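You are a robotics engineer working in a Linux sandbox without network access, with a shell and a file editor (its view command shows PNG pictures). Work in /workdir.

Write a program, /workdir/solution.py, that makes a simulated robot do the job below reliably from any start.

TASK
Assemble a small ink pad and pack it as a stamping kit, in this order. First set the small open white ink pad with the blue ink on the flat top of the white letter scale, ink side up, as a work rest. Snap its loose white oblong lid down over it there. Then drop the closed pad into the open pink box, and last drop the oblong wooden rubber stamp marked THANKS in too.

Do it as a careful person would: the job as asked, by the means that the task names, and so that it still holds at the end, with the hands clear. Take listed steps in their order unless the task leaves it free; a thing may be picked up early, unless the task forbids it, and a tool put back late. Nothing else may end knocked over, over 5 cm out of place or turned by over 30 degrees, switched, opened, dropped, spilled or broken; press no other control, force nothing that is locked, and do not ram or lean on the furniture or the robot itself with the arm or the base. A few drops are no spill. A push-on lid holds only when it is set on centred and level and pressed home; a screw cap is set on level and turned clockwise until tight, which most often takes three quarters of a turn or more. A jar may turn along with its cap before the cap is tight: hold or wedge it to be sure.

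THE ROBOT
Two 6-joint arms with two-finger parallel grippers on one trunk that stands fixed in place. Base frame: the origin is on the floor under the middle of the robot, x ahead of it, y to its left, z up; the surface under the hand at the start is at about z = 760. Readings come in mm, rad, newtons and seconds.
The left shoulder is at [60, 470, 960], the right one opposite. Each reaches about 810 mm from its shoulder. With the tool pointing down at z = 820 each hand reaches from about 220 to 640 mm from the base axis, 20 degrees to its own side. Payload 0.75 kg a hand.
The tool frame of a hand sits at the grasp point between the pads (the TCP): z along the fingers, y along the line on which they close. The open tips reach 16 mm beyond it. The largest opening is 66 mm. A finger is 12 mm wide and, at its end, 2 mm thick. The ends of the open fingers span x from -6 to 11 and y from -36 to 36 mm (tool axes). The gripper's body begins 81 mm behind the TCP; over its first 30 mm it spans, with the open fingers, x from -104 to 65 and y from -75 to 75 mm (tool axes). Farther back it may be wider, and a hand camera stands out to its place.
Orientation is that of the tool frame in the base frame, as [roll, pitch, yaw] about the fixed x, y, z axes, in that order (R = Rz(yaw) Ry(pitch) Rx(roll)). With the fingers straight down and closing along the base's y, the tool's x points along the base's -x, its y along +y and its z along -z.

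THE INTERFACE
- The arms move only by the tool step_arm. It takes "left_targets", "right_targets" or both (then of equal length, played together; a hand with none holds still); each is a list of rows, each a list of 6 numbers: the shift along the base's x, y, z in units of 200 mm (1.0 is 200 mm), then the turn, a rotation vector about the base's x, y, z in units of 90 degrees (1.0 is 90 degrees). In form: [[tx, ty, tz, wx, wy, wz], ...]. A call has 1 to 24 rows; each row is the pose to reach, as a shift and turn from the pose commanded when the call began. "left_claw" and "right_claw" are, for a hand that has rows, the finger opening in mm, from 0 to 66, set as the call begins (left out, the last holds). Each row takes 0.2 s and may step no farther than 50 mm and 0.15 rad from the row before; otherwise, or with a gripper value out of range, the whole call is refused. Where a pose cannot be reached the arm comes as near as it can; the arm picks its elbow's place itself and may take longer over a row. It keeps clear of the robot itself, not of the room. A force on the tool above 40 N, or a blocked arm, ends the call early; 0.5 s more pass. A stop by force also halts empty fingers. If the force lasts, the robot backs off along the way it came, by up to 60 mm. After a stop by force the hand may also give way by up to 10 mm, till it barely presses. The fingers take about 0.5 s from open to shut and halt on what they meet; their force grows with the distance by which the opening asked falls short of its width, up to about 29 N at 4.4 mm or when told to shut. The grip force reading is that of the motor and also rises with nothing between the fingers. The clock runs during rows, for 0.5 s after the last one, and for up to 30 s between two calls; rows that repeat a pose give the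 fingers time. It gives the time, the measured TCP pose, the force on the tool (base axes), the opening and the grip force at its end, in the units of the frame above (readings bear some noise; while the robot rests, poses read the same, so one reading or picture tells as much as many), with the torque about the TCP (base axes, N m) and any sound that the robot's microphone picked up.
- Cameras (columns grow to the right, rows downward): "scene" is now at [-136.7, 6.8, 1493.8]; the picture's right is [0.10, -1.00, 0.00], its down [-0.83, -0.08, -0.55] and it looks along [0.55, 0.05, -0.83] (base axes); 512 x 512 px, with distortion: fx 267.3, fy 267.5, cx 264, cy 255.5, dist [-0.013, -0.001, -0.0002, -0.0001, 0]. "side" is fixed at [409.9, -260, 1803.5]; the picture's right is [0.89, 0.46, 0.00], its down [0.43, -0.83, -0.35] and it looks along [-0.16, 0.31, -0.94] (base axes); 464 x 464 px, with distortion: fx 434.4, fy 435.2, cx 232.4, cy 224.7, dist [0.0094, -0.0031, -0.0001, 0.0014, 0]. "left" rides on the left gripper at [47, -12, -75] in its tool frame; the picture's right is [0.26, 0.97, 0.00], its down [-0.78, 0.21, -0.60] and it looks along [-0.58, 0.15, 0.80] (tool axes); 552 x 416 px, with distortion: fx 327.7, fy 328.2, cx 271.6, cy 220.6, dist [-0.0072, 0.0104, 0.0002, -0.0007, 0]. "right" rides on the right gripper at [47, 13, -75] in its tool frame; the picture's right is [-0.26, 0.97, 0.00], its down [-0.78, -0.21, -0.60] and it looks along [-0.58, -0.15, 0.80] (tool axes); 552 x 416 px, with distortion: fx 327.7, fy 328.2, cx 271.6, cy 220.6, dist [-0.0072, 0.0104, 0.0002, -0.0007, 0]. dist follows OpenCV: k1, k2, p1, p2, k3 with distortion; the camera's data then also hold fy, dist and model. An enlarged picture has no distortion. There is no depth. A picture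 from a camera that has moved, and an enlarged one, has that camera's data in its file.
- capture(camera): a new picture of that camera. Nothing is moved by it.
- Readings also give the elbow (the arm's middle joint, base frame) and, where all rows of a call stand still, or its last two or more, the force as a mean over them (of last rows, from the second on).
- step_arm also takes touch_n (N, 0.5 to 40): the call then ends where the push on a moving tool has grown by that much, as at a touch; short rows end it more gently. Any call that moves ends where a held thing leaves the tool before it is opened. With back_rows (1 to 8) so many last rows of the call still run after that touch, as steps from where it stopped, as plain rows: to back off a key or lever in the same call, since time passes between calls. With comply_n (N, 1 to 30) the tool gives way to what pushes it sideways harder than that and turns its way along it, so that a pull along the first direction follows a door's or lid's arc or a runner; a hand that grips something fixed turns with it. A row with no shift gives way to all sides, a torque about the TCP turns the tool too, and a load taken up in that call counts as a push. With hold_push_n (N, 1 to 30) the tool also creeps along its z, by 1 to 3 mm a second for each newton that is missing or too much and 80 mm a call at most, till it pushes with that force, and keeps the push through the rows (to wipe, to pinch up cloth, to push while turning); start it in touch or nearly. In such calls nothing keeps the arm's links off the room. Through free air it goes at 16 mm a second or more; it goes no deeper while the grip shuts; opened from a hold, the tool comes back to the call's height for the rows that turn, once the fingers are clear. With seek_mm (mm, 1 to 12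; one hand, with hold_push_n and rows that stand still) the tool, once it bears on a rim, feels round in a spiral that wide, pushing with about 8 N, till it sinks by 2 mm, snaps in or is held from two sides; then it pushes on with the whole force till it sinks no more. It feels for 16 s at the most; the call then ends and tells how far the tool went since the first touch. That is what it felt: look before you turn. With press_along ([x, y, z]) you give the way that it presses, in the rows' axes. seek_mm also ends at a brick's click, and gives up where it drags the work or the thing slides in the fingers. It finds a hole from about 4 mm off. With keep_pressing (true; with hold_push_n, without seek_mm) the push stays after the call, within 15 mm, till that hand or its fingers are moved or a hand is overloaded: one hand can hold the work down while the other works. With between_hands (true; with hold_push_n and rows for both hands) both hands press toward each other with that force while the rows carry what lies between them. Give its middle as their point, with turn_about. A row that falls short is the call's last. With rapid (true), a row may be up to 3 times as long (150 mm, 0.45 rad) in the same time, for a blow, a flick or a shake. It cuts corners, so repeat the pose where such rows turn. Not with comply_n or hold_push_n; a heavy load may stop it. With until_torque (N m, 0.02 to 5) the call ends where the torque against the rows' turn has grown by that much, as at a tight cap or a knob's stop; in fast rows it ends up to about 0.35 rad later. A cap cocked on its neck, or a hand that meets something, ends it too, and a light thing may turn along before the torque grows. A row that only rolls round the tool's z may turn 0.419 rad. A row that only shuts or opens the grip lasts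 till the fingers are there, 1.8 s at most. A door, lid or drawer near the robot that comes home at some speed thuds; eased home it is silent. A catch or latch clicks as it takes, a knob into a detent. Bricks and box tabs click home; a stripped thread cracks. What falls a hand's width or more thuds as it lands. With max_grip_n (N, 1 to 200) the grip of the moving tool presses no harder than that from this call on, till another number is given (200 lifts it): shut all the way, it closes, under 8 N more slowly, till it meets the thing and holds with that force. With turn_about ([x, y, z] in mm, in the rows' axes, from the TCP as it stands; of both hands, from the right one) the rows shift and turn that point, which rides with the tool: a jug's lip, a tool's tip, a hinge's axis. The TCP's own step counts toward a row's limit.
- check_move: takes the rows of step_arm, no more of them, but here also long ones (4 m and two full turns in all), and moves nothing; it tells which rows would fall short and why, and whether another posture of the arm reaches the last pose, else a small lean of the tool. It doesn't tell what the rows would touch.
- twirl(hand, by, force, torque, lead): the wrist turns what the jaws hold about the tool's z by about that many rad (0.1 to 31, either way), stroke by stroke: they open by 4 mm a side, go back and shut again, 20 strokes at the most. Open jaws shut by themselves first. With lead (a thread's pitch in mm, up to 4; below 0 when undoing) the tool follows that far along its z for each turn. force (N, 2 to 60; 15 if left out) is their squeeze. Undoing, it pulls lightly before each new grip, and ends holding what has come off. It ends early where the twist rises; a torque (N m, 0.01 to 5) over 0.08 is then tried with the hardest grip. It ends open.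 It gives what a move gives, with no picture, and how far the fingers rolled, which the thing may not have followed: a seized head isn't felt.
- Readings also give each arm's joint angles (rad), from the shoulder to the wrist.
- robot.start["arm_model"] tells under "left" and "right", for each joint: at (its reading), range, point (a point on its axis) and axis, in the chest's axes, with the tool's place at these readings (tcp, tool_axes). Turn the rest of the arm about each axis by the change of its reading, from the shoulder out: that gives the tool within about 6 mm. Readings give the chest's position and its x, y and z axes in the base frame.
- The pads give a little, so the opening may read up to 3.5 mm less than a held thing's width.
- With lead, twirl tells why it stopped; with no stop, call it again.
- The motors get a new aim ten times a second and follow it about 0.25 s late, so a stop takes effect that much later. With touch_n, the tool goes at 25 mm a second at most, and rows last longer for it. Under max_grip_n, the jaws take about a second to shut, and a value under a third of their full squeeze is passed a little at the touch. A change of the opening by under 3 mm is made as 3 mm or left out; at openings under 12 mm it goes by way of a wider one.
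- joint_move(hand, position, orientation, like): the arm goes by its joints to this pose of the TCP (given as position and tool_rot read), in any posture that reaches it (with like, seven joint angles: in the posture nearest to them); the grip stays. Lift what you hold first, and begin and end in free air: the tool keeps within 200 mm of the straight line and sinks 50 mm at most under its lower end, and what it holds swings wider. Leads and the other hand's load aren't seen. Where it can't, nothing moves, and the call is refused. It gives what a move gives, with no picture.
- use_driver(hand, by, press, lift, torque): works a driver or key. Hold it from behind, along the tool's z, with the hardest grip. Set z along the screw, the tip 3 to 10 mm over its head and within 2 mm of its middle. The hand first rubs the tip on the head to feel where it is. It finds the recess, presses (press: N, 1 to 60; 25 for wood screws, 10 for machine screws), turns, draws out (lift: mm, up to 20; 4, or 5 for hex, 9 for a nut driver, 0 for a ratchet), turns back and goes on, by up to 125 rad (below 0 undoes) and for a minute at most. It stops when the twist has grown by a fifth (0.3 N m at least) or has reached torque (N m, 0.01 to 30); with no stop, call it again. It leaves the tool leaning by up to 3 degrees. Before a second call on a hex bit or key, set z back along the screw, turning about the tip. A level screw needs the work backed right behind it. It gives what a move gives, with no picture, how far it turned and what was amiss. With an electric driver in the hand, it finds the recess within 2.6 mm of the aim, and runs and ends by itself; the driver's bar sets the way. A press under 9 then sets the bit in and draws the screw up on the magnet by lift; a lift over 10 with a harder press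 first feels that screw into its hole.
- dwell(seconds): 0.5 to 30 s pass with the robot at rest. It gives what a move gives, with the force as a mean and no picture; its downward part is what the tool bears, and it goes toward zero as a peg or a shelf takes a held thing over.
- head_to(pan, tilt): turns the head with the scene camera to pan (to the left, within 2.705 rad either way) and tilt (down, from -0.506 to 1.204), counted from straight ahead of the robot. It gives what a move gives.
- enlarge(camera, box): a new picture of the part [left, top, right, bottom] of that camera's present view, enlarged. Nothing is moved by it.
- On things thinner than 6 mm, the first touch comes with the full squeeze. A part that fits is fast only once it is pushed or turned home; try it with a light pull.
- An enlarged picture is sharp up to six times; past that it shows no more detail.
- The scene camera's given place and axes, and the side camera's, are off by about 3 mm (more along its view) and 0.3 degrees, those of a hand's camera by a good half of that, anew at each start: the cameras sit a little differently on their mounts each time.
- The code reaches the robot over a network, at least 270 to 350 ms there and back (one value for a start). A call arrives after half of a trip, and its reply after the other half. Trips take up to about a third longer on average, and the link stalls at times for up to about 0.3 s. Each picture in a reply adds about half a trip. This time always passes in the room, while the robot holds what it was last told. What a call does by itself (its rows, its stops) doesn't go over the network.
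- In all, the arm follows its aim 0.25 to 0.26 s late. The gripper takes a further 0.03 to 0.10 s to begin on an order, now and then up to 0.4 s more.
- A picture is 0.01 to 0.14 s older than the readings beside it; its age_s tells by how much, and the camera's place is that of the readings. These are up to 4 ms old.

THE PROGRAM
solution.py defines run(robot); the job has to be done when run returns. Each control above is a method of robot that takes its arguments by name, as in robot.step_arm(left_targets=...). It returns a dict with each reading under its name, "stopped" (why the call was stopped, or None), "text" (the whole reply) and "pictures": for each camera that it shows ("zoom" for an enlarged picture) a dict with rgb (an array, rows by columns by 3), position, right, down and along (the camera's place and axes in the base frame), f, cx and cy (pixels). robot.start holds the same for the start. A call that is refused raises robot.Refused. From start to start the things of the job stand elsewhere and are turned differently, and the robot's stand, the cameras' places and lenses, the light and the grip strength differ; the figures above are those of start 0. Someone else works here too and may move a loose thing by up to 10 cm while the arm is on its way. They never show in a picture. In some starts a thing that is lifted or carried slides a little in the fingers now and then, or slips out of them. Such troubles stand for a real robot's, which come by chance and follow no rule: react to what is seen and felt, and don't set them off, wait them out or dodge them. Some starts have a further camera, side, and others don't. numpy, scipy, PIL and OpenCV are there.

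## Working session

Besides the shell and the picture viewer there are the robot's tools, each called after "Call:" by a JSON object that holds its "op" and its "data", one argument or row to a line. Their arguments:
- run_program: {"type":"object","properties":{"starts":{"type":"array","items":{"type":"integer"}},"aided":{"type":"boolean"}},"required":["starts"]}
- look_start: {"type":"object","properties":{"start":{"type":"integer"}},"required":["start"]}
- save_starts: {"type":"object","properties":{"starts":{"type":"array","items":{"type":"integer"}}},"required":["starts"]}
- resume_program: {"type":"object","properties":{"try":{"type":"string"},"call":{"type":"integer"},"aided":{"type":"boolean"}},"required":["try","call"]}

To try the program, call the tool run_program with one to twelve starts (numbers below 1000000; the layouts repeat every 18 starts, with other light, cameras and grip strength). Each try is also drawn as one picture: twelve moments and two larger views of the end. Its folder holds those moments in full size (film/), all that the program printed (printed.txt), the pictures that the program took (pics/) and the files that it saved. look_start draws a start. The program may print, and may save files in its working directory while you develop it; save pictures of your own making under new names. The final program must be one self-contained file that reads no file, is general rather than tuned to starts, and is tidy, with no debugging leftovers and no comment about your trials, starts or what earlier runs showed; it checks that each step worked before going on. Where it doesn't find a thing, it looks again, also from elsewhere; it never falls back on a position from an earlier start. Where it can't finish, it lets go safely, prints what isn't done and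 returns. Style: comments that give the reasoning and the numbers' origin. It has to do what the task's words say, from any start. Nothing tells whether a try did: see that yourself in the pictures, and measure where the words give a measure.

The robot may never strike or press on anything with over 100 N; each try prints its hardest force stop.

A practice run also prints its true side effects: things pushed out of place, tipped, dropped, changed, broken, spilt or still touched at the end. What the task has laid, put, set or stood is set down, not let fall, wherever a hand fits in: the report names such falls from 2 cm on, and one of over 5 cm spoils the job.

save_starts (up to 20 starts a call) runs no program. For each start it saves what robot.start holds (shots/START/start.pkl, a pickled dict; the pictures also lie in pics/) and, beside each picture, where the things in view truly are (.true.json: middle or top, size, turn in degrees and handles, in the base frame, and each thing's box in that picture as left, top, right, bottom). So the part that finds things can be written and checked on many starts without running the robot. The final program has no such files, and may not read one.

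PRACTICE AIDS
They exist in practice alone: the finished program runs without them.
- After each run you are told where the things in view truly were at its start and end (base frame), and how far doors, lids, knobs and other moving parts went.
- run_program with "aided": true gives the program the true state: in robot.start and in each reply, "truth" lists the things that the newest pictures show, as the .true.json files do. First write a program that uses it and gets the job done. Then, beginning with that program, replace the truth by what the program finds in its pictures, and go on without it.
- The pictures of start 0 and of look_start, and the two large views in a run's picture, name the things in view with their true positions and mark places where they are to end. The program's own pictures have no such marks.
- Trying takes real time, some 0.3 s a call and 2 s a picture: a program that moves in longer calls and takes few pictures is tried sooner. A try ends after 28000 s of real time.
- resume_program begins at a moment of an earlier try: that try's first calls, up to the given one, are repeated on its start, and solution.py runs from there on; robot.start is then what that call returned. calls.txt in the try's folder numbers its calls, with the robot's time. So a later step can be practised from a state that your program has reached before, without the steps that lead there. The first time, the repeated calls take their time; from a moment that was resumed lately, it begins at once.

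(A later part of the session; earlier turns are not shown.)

View /tmp/s221.png

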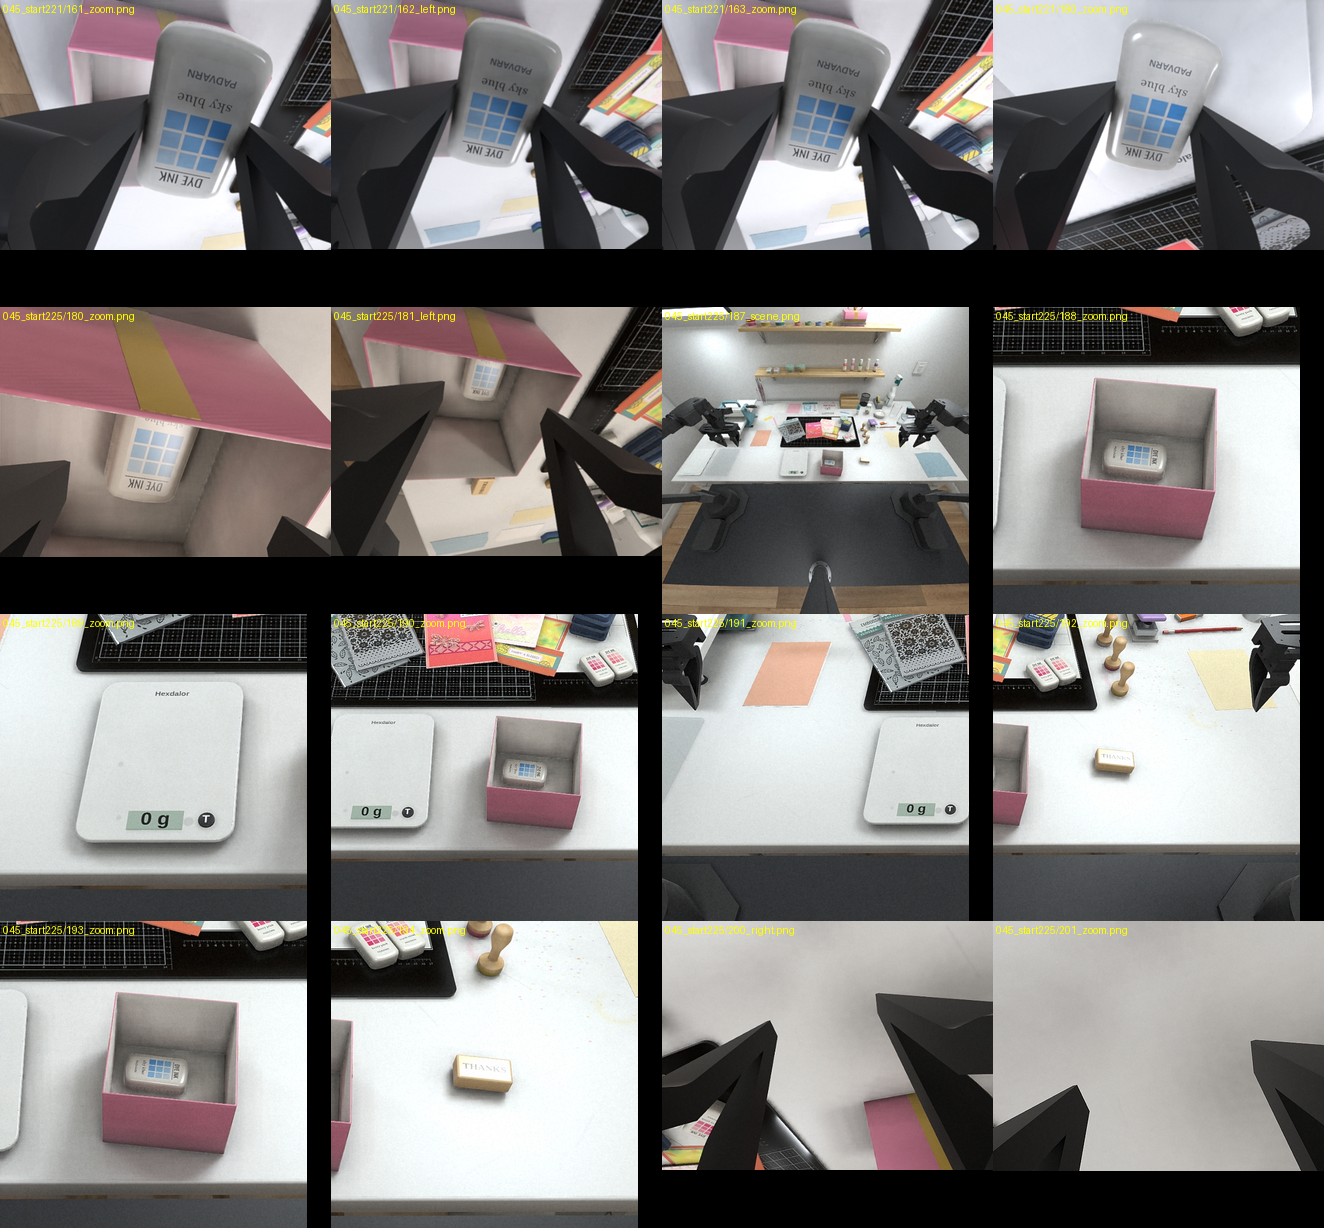

